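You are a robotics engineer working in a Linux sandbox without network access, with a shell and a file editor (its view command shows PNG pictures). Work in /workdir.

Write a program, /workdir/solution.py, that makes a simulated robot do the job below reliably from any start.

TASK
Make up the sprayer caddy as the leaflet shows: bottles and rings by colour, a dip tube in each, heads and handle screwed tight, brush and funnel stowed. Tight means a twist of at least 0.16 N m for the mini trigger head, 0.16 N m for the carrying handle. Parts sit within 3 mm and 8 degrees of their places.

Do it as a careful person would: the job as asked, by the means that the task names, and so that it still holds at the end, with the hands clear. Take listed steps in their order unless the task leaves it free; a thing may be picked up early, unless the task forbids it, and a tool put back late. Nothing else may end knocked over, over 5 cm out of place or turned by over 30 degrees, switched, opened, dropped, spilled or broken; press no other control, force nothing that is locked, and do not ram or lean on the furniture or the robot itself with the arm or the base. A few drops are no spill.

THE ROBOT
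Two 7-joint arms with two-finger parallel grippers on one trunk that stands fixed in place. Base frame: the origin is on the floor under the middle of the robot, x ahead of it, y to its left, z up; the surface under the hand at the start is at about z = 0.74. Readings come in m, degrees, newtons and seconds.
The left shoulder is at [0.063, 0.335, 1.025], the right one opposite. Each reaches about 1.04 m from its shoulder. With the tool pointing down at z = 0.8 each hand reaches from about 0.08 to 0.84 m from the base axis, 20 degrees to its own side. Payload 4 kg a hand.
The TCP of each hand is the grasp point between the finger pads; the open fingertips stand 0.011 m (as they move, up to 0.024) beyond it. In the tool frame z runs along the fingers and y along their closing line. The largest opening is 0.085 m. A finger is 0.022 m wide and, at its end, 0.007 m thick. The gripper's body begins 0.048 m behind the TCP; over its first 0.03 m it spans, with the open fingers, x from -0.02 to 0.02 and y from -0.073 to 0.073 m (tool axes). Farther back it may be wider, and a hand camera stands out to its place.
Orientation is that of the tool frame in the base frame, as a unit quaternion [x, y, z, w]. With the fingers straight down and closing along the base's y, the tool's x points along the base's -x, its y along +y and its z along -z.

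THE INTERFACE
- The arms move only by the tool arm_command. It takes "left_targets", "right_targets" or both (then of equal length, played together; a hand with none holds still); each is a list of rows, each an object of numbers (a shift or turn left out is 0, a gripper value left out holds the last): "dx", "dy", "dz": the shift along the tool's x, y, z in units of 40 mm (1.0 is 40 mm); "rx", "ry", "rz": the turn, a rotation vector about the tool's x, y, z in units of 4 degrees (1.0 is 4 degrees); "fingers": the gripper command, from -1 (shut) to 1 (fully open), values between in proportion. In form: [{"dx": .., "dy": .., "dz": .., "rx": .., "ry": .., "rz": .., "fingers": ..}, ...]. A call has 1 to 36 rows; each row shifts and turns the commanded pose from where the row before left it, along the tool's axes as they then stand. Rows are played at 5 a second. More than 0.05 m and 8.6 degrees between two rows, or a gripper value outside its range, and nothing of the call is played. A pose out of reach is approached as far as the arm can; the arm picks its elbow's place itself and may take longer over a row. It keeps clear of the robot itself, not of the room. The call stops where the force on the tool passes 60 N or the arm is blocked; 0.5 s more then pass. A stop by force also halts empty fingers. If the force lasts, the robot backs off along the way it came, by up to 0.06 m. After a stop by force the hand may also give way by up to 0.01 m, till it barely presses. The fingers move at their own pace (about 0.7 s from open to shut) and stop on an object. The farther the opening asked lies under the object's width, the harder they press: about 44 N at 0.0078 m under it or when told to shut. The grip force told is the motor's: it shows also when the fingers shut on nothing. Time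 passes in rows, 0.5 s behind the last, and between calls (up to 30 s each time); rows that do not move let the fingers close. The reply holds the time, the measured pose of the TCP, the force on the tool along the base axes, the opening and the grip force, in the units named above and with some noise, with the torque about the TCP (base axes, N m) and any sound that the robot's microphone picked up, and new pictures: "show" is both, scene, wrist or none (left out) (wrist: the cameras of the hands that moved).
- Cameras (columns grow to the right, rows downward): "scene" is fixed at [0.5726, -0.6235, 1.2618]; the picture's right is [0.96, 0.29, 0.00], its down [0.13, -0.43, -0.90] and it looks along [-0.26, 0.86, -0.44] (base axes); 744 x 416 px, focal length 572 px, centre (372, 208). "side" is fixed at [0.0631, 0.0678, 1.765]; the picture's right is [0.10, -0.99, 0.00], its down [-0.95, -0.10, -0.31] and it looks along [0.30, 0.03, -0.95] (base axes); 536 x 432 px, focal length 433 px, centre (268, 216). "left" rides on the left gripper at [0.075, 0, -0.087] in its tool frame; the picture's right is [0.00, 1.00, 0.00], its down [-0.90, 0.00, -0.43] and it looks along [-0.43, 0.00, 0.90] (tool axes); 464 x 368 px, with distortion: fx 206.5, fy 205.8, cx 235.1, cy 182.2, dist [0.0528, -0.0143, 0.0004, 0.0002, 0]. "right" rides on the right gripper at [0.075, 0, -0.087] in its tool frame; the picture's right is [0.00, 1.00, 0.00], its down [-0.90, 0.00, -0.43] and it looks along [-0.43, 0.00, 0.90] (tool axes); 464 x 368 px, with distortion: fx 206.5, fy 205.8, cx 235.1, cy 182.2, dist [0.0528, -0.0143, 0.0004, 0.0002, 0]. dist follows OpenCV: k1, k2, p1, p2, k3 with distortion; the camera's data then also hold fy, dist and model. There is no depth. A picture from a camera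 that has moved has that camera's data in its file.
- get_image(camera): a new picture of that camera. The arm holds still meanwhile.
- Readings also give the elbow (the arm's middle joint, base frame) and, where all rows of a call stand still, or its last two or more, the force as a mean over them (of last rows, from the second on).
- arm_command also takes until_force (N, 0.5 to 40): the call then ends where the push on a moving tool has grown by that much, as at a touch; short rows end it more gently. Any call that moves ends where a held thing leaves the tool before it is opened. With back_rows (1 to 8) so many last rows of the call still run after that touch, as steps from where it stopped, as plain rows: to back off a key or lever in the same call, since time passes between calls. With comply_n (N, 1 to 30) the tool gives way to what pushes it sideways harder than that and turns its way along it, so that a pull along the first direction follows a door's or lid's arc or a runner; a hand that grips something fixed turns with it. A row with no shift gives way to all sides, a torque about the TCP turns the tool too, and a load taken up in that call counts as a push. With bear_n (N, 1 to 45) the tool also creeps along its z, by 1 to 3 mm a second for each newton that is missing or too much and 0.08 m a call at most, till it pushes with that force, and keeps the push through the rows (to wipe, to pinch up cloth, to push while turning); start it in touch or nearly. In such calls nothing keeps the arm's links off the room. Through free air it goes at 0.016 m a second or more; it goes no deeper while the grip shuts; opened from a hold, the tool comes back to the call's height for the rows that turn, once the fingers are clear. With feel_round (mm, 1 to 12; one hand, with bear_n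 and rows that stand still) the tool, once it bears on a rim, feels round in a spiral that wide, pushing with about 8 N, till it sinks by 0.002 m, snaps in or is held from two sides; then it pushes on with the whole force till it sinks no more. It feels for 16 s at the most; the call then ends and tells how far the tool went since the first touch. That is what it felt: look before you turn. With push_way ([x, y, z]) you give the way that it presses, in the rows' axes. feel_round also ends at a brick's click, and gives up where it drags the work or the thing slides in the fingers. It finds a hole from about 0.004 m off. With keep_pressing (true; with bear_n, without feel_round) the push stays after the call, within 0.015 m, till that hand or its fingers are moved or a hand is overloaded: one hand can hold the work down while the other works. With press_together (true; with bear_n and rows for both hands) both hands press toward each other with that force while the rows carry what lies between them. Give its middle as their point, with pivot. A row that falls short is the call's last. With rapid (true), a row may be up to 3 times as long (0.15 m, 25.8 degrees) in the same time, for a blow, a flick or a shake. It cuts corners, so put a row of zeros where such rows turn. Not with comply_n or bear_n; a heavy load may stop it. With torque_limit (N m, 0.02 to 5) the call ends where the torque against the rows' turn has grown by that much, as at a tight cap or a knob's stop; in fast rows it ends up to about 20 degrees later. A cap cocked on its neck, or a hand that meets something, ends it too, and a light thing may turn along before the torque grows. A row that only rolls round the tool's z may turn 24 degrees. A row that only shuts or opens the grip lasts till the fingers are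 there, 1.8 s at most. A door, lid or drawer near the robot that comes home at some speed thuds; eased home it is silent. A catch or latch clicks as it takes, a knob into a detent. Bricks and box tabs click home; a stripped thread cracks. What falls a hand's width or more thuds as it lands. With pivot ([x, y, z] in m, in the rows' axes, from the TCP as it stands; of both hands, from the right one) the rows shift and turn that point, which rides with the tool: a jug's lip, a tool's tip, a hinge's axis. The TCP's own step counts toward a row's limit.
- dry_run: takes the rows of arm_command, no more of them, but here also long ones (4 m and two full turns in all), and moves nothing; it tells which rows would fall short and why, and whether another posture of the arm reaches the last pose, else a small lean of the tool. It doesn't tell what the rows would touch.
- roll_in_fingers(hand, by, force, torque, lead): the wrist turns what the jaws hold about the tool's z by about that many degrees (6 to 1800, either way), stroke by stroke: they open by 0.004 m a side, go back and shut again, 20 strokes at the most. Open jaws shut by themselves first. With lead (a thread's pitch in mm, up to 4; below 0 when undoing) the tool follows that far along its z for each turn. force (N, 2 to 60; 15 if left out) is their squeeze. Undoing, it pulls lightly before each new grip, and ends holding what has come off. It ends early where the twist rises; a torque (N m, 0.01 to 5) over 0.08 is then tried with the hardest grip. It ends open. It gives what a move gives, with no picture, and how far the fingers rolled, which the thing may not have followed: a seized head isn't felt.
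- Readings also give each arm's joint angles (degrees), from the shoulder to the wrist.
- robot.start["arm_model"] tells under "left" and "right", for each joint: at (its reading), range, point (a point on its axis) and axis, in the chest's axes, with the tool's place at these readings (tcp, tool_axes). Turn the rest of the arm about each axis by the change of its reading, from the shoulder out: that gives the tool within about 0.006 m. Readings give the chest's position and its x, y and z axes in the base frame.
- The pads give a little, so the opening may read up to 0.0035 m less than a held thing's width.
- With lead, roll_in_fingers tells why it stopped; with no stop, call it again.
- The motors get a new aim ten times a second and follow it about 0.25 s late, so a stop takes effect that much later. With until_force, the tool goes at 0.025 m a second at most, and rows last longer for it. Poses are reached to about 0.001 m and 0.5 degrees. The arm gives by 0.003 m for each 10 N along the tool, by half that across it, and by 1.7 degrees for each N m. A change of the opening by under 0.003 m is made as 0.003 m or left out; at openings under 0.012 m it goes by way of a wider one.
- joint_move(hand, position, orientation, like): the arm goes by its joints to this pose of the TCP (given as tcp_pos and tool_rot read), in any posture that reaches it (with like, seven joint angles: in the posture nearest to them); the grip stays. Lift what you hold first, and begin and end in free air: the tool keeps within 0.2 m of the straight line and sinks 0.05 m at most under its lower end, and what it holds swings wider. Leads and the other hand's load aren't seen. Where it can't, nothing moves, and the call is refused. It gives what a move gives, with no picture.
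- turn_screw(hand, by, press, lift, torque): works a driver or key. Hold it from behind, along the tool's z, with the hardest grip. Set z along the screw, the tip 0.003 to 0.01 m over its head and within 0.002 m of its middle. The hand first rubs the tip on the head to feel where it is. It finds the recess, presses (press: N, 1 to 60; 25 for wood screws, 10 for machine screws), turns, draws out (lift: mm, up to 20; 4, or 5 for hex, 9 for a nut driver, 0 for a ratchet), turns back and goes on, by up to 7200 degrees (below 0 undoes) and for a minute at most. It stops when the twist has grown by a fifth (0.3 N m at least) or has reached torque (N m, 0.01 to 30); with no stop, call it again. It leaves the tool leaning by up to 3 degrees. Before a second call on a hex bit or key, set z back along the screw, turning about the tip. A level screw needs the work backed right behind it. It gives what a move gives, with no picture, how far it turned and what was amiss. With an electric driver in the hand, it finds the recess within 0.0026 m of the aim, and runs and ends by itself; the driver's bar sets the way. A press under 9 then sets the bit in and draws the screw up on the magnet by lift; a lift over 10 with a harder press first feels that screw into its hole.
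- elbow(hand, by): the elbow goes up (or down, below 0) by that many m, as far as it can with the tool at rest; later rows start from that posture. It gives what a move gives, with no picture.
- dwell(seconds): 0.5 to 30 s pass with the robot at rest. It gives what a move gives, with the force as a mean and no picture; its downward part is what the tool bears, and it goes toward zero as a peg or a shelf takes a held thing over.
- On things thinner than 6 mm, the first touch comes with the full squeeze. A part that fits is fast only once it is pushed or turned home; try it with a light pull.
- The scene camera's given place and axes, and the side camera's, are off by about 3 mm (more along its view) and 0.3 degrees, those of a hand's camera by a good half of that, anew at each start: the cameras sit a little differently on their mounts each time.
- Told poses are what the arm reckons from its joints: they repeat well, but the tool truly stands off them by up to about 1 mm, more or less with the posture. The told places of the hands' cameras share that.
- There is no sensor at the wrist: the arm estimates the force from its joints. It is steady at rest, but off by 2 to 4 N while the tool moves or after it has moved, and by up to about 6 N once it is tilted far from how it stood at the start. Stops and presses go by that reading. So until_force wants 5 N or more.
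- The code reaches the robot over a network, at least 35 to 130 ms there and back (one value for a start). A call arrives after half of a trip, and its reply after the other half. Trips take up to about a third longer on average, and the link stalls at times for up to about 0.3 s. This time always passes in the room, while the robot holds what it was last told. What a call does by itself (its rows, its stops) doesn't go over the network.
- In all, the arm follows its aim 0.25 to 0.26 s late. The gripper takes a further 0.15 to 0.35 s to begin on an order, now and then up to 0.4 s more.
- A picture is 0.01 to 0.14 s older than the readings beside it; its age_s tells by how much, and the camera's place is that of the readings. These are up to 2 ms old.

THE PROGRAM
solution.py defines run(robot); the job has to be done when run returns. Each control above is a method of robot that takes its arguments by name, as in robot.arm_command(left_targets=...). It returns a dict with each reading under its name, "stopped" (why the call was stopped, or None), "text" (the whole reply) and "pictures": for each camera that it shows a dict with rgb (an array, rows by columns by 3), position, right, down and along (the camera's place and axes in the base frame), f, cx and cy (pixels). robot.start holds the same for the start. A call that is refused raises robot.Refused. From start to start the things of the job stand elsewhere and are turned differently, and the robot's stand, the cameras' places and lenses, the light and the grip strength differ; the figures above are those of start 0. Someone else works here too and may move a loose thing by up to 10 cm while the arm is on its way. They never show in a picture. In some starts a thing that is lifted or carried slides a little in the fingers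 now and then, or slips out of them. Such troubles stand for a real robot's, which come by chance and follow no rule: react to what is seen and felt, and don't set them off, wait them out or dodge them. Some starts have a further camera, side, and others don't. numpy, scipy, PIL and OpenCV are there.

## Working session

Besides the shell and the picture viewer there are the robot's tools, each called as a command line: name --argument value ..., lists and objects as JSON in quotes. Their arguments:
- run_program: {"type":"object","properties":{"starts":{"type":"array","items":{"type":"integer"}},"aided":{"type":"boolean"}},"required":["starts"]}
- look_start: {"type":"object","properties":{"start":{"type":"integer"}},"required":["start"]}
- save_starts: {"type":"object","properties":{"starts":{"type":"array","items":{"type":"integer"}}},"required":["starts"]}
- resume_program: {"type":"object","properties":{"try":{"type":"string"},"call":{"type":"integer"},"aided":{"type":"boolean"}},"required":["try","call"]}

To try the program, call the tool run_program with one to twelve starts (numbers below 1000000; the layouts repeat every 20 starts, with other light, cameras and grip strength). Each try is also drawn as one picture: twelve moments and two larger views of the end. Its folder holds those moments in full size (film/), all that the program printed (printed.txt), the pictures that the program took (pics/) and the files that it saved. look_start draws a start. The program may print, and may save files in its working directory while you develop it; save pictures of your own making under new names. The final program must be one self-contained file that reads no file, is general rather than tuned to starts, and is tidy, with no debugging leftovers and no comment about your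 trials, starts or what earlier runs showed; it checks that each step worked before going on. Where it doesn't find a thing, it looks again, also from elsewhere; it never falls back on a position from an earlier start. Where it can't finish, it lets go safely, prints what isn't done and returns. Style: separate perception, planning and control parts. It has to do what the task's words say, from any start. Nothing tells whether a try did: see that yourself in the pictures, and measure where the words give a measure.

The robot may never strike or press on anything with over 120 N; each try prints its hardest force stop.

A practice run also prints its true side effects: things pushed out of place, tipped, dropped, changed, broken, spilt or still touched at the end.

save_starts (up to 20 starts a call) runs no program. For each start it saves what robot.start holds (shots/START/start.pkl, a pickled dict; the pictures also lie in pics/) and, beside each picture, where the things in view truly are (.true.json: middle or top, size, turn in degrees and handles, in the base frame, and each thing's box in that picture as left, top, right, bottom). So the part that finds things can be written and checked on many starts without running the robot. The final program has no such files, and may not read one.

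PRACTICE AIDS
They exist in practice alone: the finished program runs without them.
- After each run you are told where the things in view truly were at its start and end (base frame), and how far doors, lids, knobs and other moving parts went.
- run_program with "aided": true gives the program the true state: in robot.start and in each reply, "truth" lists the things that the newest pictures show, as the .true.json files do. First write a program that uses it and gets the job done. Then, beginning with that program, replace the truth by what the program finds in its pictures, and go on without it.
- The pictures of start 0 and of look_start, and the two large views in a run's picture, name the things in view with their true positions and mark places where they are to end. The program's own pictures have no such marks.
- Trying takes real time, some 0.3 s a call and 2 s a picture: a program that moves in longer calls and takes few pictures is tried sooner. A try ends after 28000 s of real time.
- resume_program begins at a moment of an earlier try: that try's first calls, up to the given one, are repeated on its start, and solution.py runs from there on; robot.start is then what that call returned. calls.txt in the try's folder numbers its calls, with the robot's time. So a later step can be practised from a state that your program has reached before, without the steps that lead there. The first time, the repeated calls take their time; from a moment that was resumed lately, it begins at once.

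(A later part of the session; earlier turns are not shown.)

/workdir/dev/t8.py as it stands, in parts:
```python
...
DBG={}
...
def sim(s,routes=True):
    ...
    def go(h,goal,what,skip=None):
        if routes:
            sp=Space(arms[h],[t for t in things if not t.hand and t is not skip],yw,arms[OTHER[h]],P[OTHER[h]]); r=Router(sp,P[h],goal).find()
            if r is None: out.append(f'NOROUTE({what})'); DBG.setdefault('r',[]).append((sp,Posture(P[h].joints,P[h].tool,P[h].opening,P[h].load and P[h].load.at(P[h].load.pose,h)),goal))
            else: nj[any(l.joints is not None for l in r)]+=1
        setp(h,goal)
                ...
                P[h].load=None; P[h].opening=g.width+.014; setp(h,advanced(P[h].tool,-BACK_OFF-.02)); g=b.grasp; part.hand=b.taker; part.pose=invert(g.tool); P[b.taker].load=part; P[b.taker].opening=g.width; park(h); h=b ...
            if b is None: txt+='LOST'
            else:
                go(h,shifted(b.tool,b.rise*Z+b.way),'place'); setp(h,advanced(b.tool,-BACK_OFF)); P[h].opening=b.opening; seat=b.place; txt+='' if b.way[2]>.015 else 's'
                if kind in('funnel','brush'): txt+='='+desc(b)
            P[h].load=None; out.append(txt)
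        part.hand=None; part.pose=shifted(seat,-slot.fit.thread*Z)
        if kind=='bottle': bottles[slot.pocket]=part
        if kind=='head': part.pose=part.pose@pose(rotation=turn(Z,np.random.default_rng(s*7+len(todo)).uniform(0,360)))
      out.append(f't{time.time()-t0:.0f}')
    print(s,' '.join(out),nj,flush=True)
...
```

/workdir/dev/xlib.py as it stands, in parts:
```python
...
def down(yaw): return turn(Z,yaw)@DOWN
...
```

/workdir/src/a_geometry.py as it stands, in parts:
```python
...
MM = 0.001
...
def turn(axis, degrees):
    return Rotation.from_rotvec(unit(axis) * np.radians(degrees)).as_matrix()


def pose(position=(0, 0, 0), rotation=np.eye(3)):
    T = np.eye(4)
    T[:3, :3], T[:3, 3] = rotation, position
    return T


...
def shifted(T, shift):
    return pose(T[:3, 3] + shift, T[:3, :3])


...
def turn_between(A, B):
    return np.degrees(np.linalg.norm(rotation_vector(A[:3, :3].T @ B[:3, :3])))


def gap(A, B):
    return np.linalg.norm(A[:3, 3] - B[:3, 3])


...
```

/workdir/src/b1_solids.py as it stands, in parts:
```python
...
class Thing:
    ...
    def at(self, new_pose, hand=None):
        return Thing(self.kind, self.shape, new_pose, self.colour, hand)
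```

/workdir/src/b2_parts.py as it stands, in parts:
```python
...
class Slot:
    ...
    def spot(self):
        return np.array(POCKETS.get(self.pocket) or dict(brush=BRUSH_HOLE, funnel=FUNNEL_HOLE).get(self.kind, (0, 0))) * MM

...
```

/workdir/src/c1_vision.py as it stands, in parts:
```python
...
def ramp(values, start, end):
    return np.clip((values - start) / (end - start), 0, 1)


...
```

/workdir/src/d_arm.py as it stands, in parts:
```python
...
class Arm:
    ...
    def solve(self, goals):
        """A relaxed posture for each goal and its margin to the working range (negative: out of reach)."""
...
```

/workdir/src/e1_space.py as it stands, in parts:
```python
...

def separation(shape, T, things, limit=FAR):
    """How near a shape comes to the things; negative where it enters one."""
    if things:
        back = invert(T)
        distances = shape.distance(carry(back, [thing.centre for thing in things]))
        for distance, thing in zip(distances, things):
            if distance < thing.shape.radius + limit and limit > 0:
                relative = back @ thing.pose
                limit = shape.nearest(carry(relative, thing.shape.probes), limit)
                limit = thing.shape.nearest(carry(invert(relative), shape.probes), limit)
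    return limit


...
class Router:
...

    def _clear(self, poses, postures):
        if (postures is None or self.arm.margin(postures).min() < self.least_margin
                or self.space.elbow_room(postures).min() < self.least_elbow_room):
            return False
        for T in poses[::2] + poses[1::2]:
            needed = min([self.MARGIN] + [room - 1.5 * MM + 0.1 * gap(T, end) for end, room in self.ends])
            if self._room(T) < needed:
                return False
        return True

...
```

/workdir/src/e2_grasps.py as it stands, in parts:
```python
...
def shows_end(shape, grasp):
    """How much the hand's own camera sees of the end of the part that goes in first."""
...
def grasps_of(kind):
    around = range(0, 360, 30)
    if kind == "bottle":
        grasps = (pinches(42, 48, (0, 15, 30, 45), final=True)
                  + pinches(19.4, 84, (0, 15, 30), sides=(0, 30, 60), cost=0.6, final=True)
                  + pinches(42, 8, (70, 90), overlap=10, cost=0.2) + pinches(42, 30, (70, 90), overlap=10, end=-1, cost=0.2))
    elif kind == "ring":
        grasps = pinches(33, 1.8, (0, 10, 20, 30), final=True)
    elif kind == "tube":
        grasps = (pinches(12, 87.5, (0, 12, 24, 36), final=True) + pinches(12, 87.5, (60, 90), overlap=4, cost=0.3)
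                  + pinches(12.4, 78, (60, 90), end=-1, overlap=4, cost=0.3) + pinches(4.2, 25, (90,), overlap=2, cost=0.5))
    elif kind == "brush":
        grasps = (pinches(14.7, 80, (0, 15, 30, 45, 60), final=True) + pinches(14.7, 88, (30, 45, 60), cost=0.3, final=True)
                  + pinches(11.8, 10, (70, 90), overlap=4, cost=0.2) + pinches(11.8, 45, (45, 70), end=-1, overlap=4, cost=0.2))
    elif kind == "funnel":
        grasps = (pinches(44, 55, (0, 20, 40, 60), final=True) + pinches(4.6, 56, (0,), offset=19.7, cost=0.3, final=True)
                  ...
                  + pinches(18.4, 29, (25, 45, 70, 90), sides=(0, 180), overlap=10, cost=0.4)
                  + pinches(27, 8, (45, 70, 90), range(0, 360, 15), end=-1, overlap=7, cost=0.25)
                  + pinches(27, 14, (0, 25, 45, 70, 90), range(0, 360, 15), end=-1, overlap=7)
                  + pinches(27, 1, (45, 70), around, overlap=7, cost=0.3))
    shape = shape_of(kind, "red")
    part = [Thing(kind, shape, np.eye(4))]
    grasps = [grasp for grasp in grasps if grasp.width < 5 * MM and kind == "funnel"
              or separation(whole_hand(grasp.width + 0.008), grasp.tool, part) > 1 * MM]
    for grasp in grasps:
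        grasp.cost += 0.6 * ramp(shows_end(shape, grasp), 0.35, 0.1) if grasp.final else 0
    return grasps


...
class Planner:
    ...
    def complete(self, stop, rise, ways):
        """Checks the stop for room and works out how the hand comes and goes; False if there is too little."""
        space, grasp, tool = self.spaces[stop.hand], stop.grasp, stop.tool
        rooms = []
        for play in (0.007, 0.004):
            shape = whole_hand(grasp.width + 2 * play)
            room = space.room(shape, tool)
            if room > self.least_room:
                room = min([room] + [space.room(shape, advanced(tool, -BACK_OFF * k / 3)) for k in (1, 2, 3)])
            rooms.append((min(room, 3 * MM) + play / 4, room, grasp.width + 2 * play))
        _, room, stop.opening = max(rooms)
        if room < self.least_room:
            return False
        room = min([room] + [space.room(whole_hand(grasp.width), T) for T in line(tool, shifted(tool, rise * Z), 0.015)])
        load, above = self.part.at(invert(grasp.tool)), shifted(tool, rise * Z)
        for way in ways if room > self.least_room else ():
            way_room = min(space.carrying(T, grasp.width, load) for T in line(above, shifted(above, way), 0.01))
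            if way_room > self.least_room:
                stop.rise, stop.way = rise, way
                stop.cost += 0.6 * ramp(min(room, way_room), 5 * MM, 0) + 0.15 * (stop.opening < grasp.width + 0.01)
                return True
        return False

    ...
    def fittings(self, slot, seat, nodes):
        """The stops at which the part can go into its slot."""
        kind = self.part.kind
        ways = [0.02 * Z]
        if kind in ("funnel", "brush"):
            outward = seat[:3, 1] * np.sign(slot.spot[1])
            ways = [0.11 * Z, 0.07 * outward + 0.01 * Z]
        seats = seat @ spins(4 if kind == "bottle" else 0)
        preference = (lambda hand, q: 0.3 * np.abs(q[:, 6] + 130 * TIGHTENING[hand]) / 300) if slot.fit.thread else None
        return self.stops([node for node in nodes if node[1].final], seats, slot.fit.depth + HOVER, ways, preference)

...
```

```bash
cd /workdir && python3 - <<'EOF'
def sub(f,a,b):
    s=open(f).read(); assert a in s,(f,a); open(f,'w').write(s.replace(a,b))
sub('src/e2_grasps.py','''    for grasp in grasps:
        grasp.cost += 0.6 * ramp(shows_end(shape, grasp), 0.35, 0.1) if grasp.final else 0
''','''    shown = {grasp: shows_end(shape, grasp) for grasp in grasps if grasp.final}
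    for grasp, share in shown.items():
        grasp.cost += 0.7 * ramp(share / max(shown.values()), 0.65, 0.1)
''')
sub('src/e2_grasps.py','(0, 10, 20, 30), final','(0, 10, 20, 30, 45), final')
sub('src/e2_grasps.py','''            if way_room > self.least_room:
''','''            if way_room > self.least_room and (way[2] == 0.02 or space.arm.solve(shifted(above, way))[1][0] > 1):
''')
sub('src/e2_grasps.py','ways = [0.11 * Z, 0.07','ways = [0.07 * Z, 0.07')
sub('src/e1_space.py','''    def _clear(self, poses, postures):''','''    def _clear(self, poses, postures):''')
sub('src/e1_space.py','''room - 1.5 * MM + 0.1 * gap(T, end) for''','''0.7 * room - 1.5 * MM + 0.15 * sideways(T, end) for''')
sub('src/e1_space.py','''def separation(''','''def sideways(A, B):
    """How far a hand's outer parts swing between two poses, not counting straight up and down."""
    return np.linalg.norm(A[:2, 3] - B[:2, 3]) + 0.1 * np.radians(turn_between(A, B)) + 0.1 * abs(A[2, 3] - B[2, 3])


def separation(''')
sub('dev/t8.py',"DBG.setdefault('r',[]).append((sp,","sp.things=[t.at(t.pose) for t in sp.things]; DBG.setdefault('r',[]).append((sp,")
sub('dev/t8.py',"part.pose=part.pose@pose(rotation=turn(Z,np.random.default_rng(s*7+len(todo)).uniform(0,360)))","part.pose=pose(part.pose[:3,3],caddy.pose[:3,:3]@turn(Z,180*(slot.spot[0]<0)))\n        if kind=='handle': part.pose=pose(part.pose[:3,3],caddy.pose[:3,:3])")
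EOF
cd dev; (timeout 560 python3 t8.py "range(10,20)" > o2.txt &  timeout 560 python3 t8.py "range(0,10)" > o1.txt; wait); cat o1.txt o2.txt | sed 's/°//g'
```

```text
0 | bottle 0.2l0w42 0.0l0w42 0.3l0w42 1.7l15w19 t5 | ring 0.2r0w33 0.4l10w33 NOROUTE(place) 0.6r10w33 NOPLAN(0,20) t6 | tube 0.6l12w12 0.6l12w12 0.6l12w12 0.6l12w12 t8 | head 0.1r0w18 0.4l1w18 1.6l12w27>r 1.7r24w27>l t5 | handle 1.6l17w14>r t2 | funnel 0.6l0w5=0w5 t2 | brush 0.8l30w15=30w15 t5 [34, 17]
1 | bottle 0.1l0w42 0.0l0w42 0.0l0w42 0.4l15w42 t5 | ring 0.2l10w33 0.1l0w33 0.3l10w33 0.2l10w33 t5 | tube 0.6l12w12 0.6l12w12 0.6l12w12 0.6l12w12 t8 | head 0.0l0w18 0.0l1w18 0.0l0w18 2.0r7w27>l t2 | handle NOPLAN(42,2) t2 | funnel 0.6l0w5=0w5 t3 | brush NOROUTE(place) 1.7l30w15=30w15 t8 [36, 3]
2 | bottle 0.1l0w42 0.0l0w42 0.0l0w42 0.4l0w42 t6 | ring 0.2r0w33 0.1r0w33 0.3l10w33 0.2l0w33 t5 | tube 0.6r0w12 0.7l12w12 0.6l12w12 0.9l24w12 t8 | head 0.0r1w18 0.1r0w18 0.1l0w18 1.7r7w27>l t2 | handle NOPLAN(30,2) t1 | funnel 0.7l3w5=0w5 t3 | brush NOPLAN(32,0) t5 [34, 10]
3 | bottle 0.1l0w42 0.0l0w42 0.0l0w42 0.2l0w42 t6 | ring 0.3r0w33 NOPLAN(0,20) NOPLAN(0,20) NOPLAN(0,18) t7 | tube 0.6r12w12 0.6l0w12 0.6r12w12 0.7l12w12 t9 | head 0.1r1w18 0.1r1w18 1.7l14w27>r 2.1r7w27>l t3 | handle 2.0l3w14>r t2 | funnel 2.0l36w44>r=0w5 t5 | brush NOPLAN(32,0) t5 [30, 19]
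4 | bottle 0.0l0w42 0.0l0w42 0.1l0w42 0.1l0w42 t6 | ring 0.4l10w33 0.1l0w33 0.4l10w33 0.1r0w33 t6 | tube 0.6l0w12 0.7l12w12 0.6l12w12 0.6r0w12 t8 | head 1.7r9w27>l 1.7r2w27>l 2.0r7w27>l NOPLAN(0,4) t5 | handle NOPLAN(18,2) t1 | funnel 0.6l1w5=0w5 t2 | brush 0.9l30w15=30w15 t6 [38, 10]
5 | bottle 0.3l0w42 0.0l0w42 0.0l0w42 0.3l15w42 t6 | ring NOROUTE(place) 0.2r10w33 0.0l0w33 0.3l0w33 0.1l0w33 t6 | tube 0.6r12w12 0.6r12w12 0.6r12w12 0.6r12w12 t9 | head 1.7l4w27>r 2.0r17w27>l NOPLAN(0,4) NOPLAN(0,2) t4 | handle 1.5l15w14>r t2 | funnel 0.8r0w5=0w5 t3 | brush NOPLAN(32,0) t6 [35, 9]
6 | bottle 0.2l0w42 0.0l0w42 0.0l0w42 0.3l0w42 t6 | ring 0.4l10w33 0.2r0w33 NOROUTE(pick) NOROUTE(place) 0.6r10w33 0.2r0w33 t9 | tube 0.6r12w12 0.6r12w12 0.6r12w12 0.6r12w12 t10 | head 0.1r0w18 1.7l2w27>r 1.8l20w27>r NOPLAN(0,4) t6 | handle 1.4l4w14>r t1 | funnel 0.6l0w5=0w5 t3 | brush 1.7l30w15=30w15 t6 [33, 15]
7 | bottle 0.4l15w42 0.0l0w42 0.0l0w42 0.4l15w42 t5 | ring NOPLAN(0,20) NOPLAN(0,18) NOPLAN(0,20) NOPLAN(0,17) t7 | tube 0.6r0w12 0.7l12w12 0.6r12w12 0.9r24w12 t8 | head 0.1l1w18 1.6r14w27>l 1.7l1w27>r 2.1r15w27>l t6 | handle NOPLAN(20,2) t1 | funnel 0.6r0w5=0w5 t2 | brush NOPLAN(31,0) t5 [32, 9]
8 | bottle 0.3l15w42 0.1l0w42 0.0l0w42 0.3l0w42 t6 | ring 0.2r10w33 0.1l0w33 0.2l10w33 0.1r0w33 t5 | tube 0.6r0w12 0.7l12w12 0.6r12w12 0.6r12w12 t8 | head 0.1l0w18 1.7r7w27>l 2.0l2w27>r 2.1r15w27>l t4 | handle 1.5l17w14>r t2 | funnel 0.6r4w5=0w5 t2 | brush 0.9r30w15=30w15 t6 [48, 9]
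9 | bottle 0.2l0w42 0.0l0w42 0.0l0w42 0.1l0w42 t7 | ring 0.2r0w33 0.2l0w33 0.5l10w33 0.1r0w33 t7 | tube 0.6r12w12 0.6r12w12 0.6r12w12 0.6r12w12 t10 | head 1.7r8w27>l 1.8r17w27>l 2.1r19w27>l NOPLAN(0,4) t5 | handle 1.5l15w14>r t1 | funnel 0.8l0w5=0w5 t3 | brush 1.7l30w15=30w15 t6 [39, 15]
10 | bottle 0.0l0w42 0.0l0w42 0.0l0w42 0.3l15w42 t6 | ring 0.1l0w33 0.1r0w33 0.1l0w33 0.1l0w33 t5 | tube 0.6r12w12 0.6r12w12 0.6r12w12 0.9r24w12 t9 | head 0.1l1w18 1.6r14w27>l NOPLAN(0,4) NOPLAN(0,2) t5 | handle NOPLAN(0,4) t1 | funnel 0.6r4w5=0w5 t3 | brush NOPLAN(32,0) t5 [34, 5]
11 | bottle 0.1l0w42 0.0l0w42 0.0l0w42 0.1l0w42 t6 | ring 0.0l0w33 0.0r0w33 0.2l10w33 0.0l0w33 t5 | tube 0.6r12w12 0.6r12w12 0.6r12w12 0.9r24w12 t8 | head 0.1l0w18 1.6l8w27>r 1.9r12w27>l NOPLAN(0,2) t4 | handle NOROUTE(place) 1.6l3w14>r t3 | funnel 0.6r2w5=0w5 t3 | brush NOPLAN(32,0) t5 [37, 9]
12 | bottle 0.4l15w42 0.0l0w42 0.1l0w42 0.3l0w42 t6 | ring 0.0r0w33 0.0r0w33 0.1r0w33 0.0r0w33 t5 | tube 0.6r12w12 0.6r12w12 0.6r12w12 0.6r12w12 t8 | head 0.1l0w18 1.9r18w27>l NOPLAN(0,4) NOPLAN(0,4) t3 | handle 1.4l5w14>r t1 | funnel 0.9r0w5=0w5 t3 | brush NOPLAN(26,0) t6 [35, 6]
13 | bottle 0.0l0w42 0.0l0w42 0.0l0w42 0.0l0w42 t6 | ring 0.3r10w33 0.1l0w33 0.5l20w33 0.0r0w33 t5 | tube 0.6r12w12 0.6r12w12 0.6r12w12 0.6r12w12 t9 | head 0.1l0w18 NOPLAN(0,4) NOPLAN(0,4) NOPLAN(0,4) t2 | handle 1.3l26w14>r t1 | funnel 0.6r1w5=0w5 t3 | brush 0.8r30w15=30w15 t6 [34, 5]
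14 | bottle 0.1l0w42 0.0l0w42 0.0l0w42 0.3l15w42 t5 | ring 0.0r0w33 0.2l0w33 0.4l10w33 0.1l0w33 t5 | tube 0.6r12w12 0.6r12w12 0.6r12w12 0.7r12w12 t8 | head 0.1l0w18 1.6r3w27>l 1.6r5w27>l NOPLAN(0,2) t3 | handle 1.4l5w14>r t1 | funnel NOROUTE(place) 0.6l0w5=0w5 t3 | brush NOPLAN(29,0) t5 [35, 14]
15 | bottle 0.0l0w42 0.0l0w42 0.2l0w42 0.2l0w42 t6 | ring 0.8l20w33 0.3r0w33 0.4r0w33 0.3r0w33 t5 | tube 0.6r12w12 0.6r12w12 0.6r12w12 0.6r12w12 t9 | head 1.7l24w27>r 2.1l7w27>r 2.1r16w27>l NOPLAN(0,4) t5 | handle 1.5l15w14>r t1 | funnel 0.7r0w5=0w5 t3 | brush NOROUTE(place) 1.7l30w15=30w15 t8 [42, 9]
16 | bottle 0.1l0w42 0.0l0w42 0.2l0w42 0.1l0w42 t5 | ring 0.6l10w33 0.3l0w33 0.5l10w33 0.5l10w33 t6 | tube 0.6l0w12 0.7l12w12 0.6l12w12 0.8l12w12 t8 | head 0.0l1w18 1.6r7w27>l 1.6r12w27>l NOPLAN(0,2) t3 | handle NOPLAN(16,2) t1 | funnel 0.6l1w5=0w5 t2 | brush NOPLAN(32,0) t5 [30, 10]
17 | bottle 0.0l0w42 0.0l0w42 0.0l0w42 0.0l0w42 t6 | ring 0.2l0w33 0.2l0w33 0.4l0w33 0.2l0w33 t5 | tube 0.6r12w12 0.6r12w12 0.6r12w12 0.9r24w12 t7 | head 0.1r0w18 1.8r8w27>l 1.9r8w27>l NOPLAN(0,2) t3 | handle NOROUTE(pick) NOROUTE(give) 1.6r12w14>l t3 | funnel 0.6r3w5=0w5 t3 | brush NOPLAN(32,0) t5 [37, 8]
18 | bottle 0.1l0w42 0.0l0w42 0.1l0w42 0.2l0w42 t6 | ring 0.0r0w33 0.1r0w33 NOROUTE(pick) NOROUTE(place) 0.5r10w33 0.2l0w33 t7 | tube 0.6r12w12 0.6r0w12 0.6r12w12 0.6r12w12 t8 | head 1.7l8w27>r 1.8r5w27>l NOPLAN(0,4) NOPLAN(0,2) t3 | handle 1.6l23w14>r t1 | funnel 0.7r0w5=0w5 t2 | brush NOPLAN(29,0) t6 [30, 13]
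19 | bottle 0.0l0w42 0.0l0w42 0.0l0w42 0.0l0w42 t6 | ring 0.3r10w33 0.3l10w33 0.4l10w33 0.4l10w33 t6 | tube 0.6l0w12 0.6l0w12 0.7l12w12 0.6l12w12 t8 | head 0.0r0w18 0.1l0w18 0.0l1w18 1.6r5w27>l t3 | handle NOPLAN(28,2) t1 | funnel 1.9r18w44>l=0w5 t5 | brush NOPLAN(32,0) t5 [33, 13]
```

```bash
cd /workdir; ls; wc -l src/*.py dev/*.py; cat src/a_geometry.py src/b1_solids.py
```

```text
dev
pics
runs
shots
solution.py
src
start0
v
    97 src/a_geometry.py
   176 src/b1_solids.py
   205 src/b2_parts.py
   290 src/c1_vision.py
   250 src/c2_find.py
   102 src/d_arm.py
   183 src/e1_space.py
   291 src/e2_grasps.py
    12 dev/crop.py
    62 dev/dv.py
     3 dev/mk.py
    12 dev/mont.py
    38 dev/pfit.py
    10 dev/pgrip.py
    39 dev/pshapes.py
    17 dev/r1.py
    14 dev/r2.py
    14 dev/t0.py
    25 dev/t1.py
    29 dev/t2.py
    24 dev/t3.py
    27 dev/t4.py
    11 dev/t5.py
    15 dev/t6.py
    29 dev/t7.py
    58 dev/t8.py
    25 dev/tri.py
    16 dev/worlds.py
    18 dev/x1.py
    33 dev/x2.py
    40 dev/x3.py
    49 dev/x4.py
    34 dev/x5.py
    10 dev/x6.py
    26 dev/x7.py
    20 dev/x8.py
   106 dev/xlib.py
  2410 total
"""Makes up the sprayer caddy: bottles, rings, dip tubes, trigger heads, handle, brush and funnel.

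The file has these parts: geometry, part models, perception, planning, control and the job itself.
Lengths are in metres and angles in degrees, unless a name or a comment says otherwise.
"""
import itertools
from dataclasses import dataclass, field
from functools import cached_property, lru_cache

import cv2
import numpy as np
from scipy.spatial import ConvexHull, cKDTree
from scipy.spatial.transform import Rotation

# ======================================================================================
# Geometry
# ======================================================================================

MM = 0.001
X, Y, Z = np.eye(3)
DOWN = np.diag([-1.0, 1.0, -1.0])      # fingers straight down, closing along the base's y


def unit(v):
    v = np.asarray(v, float)
    return v / np.maximum(np.linalg.norm(v, axis=-1, keepdims=True), 1e-12)


def turn(axis, degrees):
    return Rotation.from_rotvec(unit(axis) * np.radians(degrees)).as_matrix()


def pose(position=(0, 0, 0), rotation=np.eye(3)):
    T = np.eye(4)
    T[:3, :3], T[:3, 3] = rotation, position
    return T


def invert(T):
    return pose(-T[:3, :3].T @ T[:3, 3], T[:3, :3].T)


def carry(T, points):
    return np.asarray(points) @ T[:3, :3].T + T[:3, 3]


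def shifted(T, shift):
    return pose(T[:3, 3] + shift, T[:3, :3])


def turned(T, axis, degrees, centre):
    R = turn(axis, degrees)
    return pose(centre + R @ (T[:3, 3] - centre), R @ T[:3, :3])


def rotation_vector(R):
    return Rotation.from_matrix(R).as_rotvec()


def angle_between(a, b):
    return np.degrees(np.arccos(np.clip(np.sum(unit(a) * unit(b), axis=-1), -1, 1)))


def turn_between(A, B):
    return np.degrees(np.linalg.norm(rotation_vector(A[:3, :3].T @ B[:3, :3])))


def gap(A, B):
    return np.linalg.norm(A[:3, 3] - B[:3, 3])


def heading(v):
    return np.degrees(np.arctan2(v[1], v[0]))


def wrap(degrees, period=360):
    return (degrees + period / 2) % period - period / 2


def swing(a, b):
    """The shortest rotation that takes direction a to direction b."""
    axis = np.cross(a, b)
    if np.linalg.norm(axis) < 1e-9:
        axis = np.cross(a, X if abs(unit(a)[0]) < 0.9 else Y)
    return turn(axis, angle_between(a, b))


def orthonormal(R):
    u, _, vt = np.linalg.svd(R)
    return u @ vt


def blend(A, B, share):
    spin = Rotation.from_rotvec(share * rotation_vector(A[:3, :3].T @ B[:3, :3])).as_matrix()
    return pose(A[:3, 3] + share * (B[:3, 3] - A[:3, 3]), A[:3, :3] @ spin)


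# ======================================================================================
# Part models: every thing is a union of convex solids, each with a tone (its look)
# ======================================================================================

def box(xs, ys, zs):
    return np.array(list(itertools.product(xs, ys, zs)), float)


def lathe(*profile, sides=24):
    """Circles (radius, height) round the z axis."""
    angles = (np.arange(sides) + 0.5) * 2 * np.pi / sides
    return np.vstack([np.c_[1.004 * r * np.cos(angles), 1.004 * r * np.sin(angles), np.full(sides, z)]
                      for r, z in profile])


def slab(half_x, half_y, corner, *heights):
    """Rectangles with round corners."""
    angles = np.radians(np.linspace(0, 90, 4))
    quarter = np.c_[half_x - corner + corner * np.cos(angles), half_y - corner + corner * np.sin(angles)]
    return np.array([(sx * x, sy * y, z) for x, y in quarter for sx in (-1, 1) for sy in (-1, 1) for z in heights])


def mirrored(*corners):
    """Corners (x, y, z) together with their images at -y."""
    return np.vstack([corners, np.array(corners) * [1, -1, 1]])


def rounded(points, radius):
    """The solid that a ball sweeps while its centre stays within the points."""
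    ball = unit([v for v in itertools.product((-1, 0, 1), repeat=3) if any(v)])
    return (np.asarray(points, float)[:, None] + radius * ball).reshape(-1, 3)


def spread_directions(count):
    z = 1 - (2 * np.arange(count) + 1) / count
    angles = np.arange(count) * np.pi * (3 - np.sqrt(5))
    return np.c_[np.sqrt(1 - z * z) * np.cos(angles), np.sqrt(1 - z * z) * np.sin(angles), z]


class Solid:
    """The convex hull of points given in millimetres."""

    def __init__(self, points, tone=None):
        self.hull = ConvexHull(np.asarray(points, float) * MM)
        self.tone = tone
        self.corners = self.hull.points[self.hull.vertices]
        _, first = np.unique(np.round(self.hull.equations, 5) + 0.0, axis=0, return_index=True)
        self.planes = self.hull.equations[first]

    def edges(self):
        """Rows of: both ends and the normals of both faces."""
        hull = self.hull
        face, side = np.nonzero(hull.neighbors > np.arange(len(hull.neighbors))[:, None])
        ends = [hull.points[hull.simplices[face, (side + k) % 3]] for k in (1, 2)]
        normals = [hull.equations[face, :3], hull.equations[hull.neighbors[face, side], :3]]
        return np.stack(ends + normals, axis=1)[angle_between(*normals) > 0.5]

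    def scatter(self, spacing):
        """Evenly spread surface points, their normals and the area that each stands for."""
        triangles = self.hull.points[self.hull.simplices]
        areas = np.linalg.norm(np.cross(*(triangles[:, 1:] - triangles[:, :1]).transpose(1, 0, 2)), axis=1) / 2
        count = max(12, int(areas.sum() / spacing ** 2))
        random = np.random.default_rng(0)
        faces = random.choice(len(areas), 12 * count, p=areas / areas.sum())
        points = np.einsum("nk,nkj->nj", random.dirichlet(np.ones(3), len(faces)), triangles[faces])
        chosen, nearest = [], np.ones(len(points))
        for _ in range(count):
            chosen.append(np.argmax(nearest))
            nearest = np.minimum(nearest, np.linalg.norm(points - points[chosen[-1]], axis=1))
        return points[chosen], self.hull.equations[faces[chosen], :3], np.full(count, areas.sum() / count)


class Shape:
    """Solids in one frame. Marks are skins and openings that are seen but do not count as matter."""

    SIGHTS = spread_directions(160)

    def __init__(self, solids, marks=(), spacing=5.0):
        self.solids, self.faces, self.spacing = list(solids), list(solids) + list(marks), spacing * MM
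        self.corners = np.vstack([solid.corners for solid in self.solids])
        self.low, self.high = self.corners.min(axis=0), self.corners.max(axis=0)
        self.centre = (self.low + self.high) / 2
        self.radius = np.linalg.norm(self.corners - self.centre, axis=1).max()
        self.planes = np.vstack([solid.planes for solid in self.solids])
        self.firsts = np.cumsum([0] + [len(solid.planes) for solid in self.solids[:-1]])

    def distance(self, points):
        """A lower bound of the distance to the shape; negative inside."""
        heights = points @ self.planes[:, :3].T + self.planes[:, 3]
        return np.maximum.reduceat(heights, self.firsts, axis=1).min(axis=1)

    def hides(self, eyes, points, slack=0.35 * MM):
        """Whether the shape, made thinner by the slack, lies between the eyes and the points."""
        at_point = points @ self.planes[:, :3].T + self.planes[:, 3] + slack
        at_eye = np.atleast_2d(eyes) @ self.planes[:, :3].T + self.planes[:, 3] + slack
        with np.errstate(divide="ignore", invalid="ignore"):
            crossing = at_eye / (at_eye - at_point)
        enter = np.where(at_eye > 0, np.where(at_point > 0, 2.0, crossing), 0.0)
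        leave = np.where((at_eye <= 0) & (at_point > 0), crossing, 1.0)
        return (np.maximum.reduceat(enter, self.firsts, axis=1)
                < np.minimum.reduceat(leave, self.firsts, axis=1)).any(axis=1)

    @cached_property
    def edges(self):
        """All edges, the face that each belongs to and whether it is a sharp one."""
        lists = [face.edges() for face in self.faces]
        edges = np.vstack(lists)
        owners = np.repeat(np.arange(len(lists)), [len(rows) for rows in lists])
        return edges, owners, angle_between(edges[:, 2], edges[:, 3]) > 55

    @cached_property
    def skin(self):
        """For each tone: points, and the area that each shows to each direction of sight.

        Points with a negative area lie just outside the outline, where the tone should have ended.
        """
        surfaces = {}
        for face in self.faces:
            points, normals, areas = face.scatter(self.spacing)
            keep = np.full(len(points), face.tone is not None)
            for other in self.faces:
                if other is not face:
                    keep &= (points @ other.planes[:, :3].T + other.planes[:, 3]).max(axis=1) > 1e-6
            if keep.any():
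                surfaces.setdefault(face.tone, []).append(np.c_[points, normals, areas][keep])
        skin = {}
        for tone, rows in surfaces.items():
            rows = np.vstack(rows)
            count = min(len(rows), int(20 + 100 / len(surfaces)))
            rows = rows[np.searchsorted(np.cumsum(rows[:, 6]), (np.arange(count) + 0.5) * rows[:, 6].sum() / count)]
            points, normals = rows[:, :3], rows[:, 3:6]
            shown = np.array([np.maximum(normals @ sight, 0) * ~self.hides(points + sight, points) for sight in self.SIGHTS])
            halo = points[::2] + normals[::2] * (1.5 * MM + 0.08 * self.radius)
            beside = np.array([~self.hides(halo + sight, halo - sight, -1 * MM) for sight in self.SIGHTS])
            beside = beside * (shown.sum(axis=1) / (beside.sum(axis=1) + 3))[:, None]
            used = beside.any(axis=0) & (tone not in ("pale", "milky"))
            skin[tone] = np.vstack([points, halo[used]]), np.hstack([shown, -beside[:, used]]) / shown.sum(axis=1).max()
        return skin

    @cached_property
    def probes(self):
        """Points along the edges, dense enough to stand for the shape when it is checked against others."""
        edges = np.vstack([solid.edges() for solid in self.solids])
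        points = np.vstack([np.linspace(start, end, 2 + int(np.linalg.norm(end - start) / (4 * MM)))
                            for start, end in edges[:, :2]])
        points = np.vstack([self.corners, points[self.distance(points) > -0.2 * MM]])
        return points[np.unique(np.round(points / (2.5 * MM)), axis=0, return_index=True)[1]]

    def nearest(self, points, limit):
        """The distance to the nearest of the points, or the limit if that is less."""
        reach = max(limit, 0)
        points = points[np.all((points > self.low - reach) & (points < self.high + reach), axis=1)]
        return min(limit, self.distance(points).min()) if len(points) else limit


@dataclass(eq=False)
class Thing:
    """A shape at a pose: in the base frame or, while a hand holds it, in that hand's tool frame."""
    kind: str
    shape: Shape
    pose: np.ndarray
    colour: str = None
    hand: str = None

    @property
    def centre(self):
        return carry(self.pose, self.shape.centre)

    @property
    def name(self):
        return f"{self.colour} {self.kind}" if self.colour else self.kind

    def at(self, new_pose, hand=None):
        return Thing(self.kind, self.shape, new_pose, self.colour, hand)
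```

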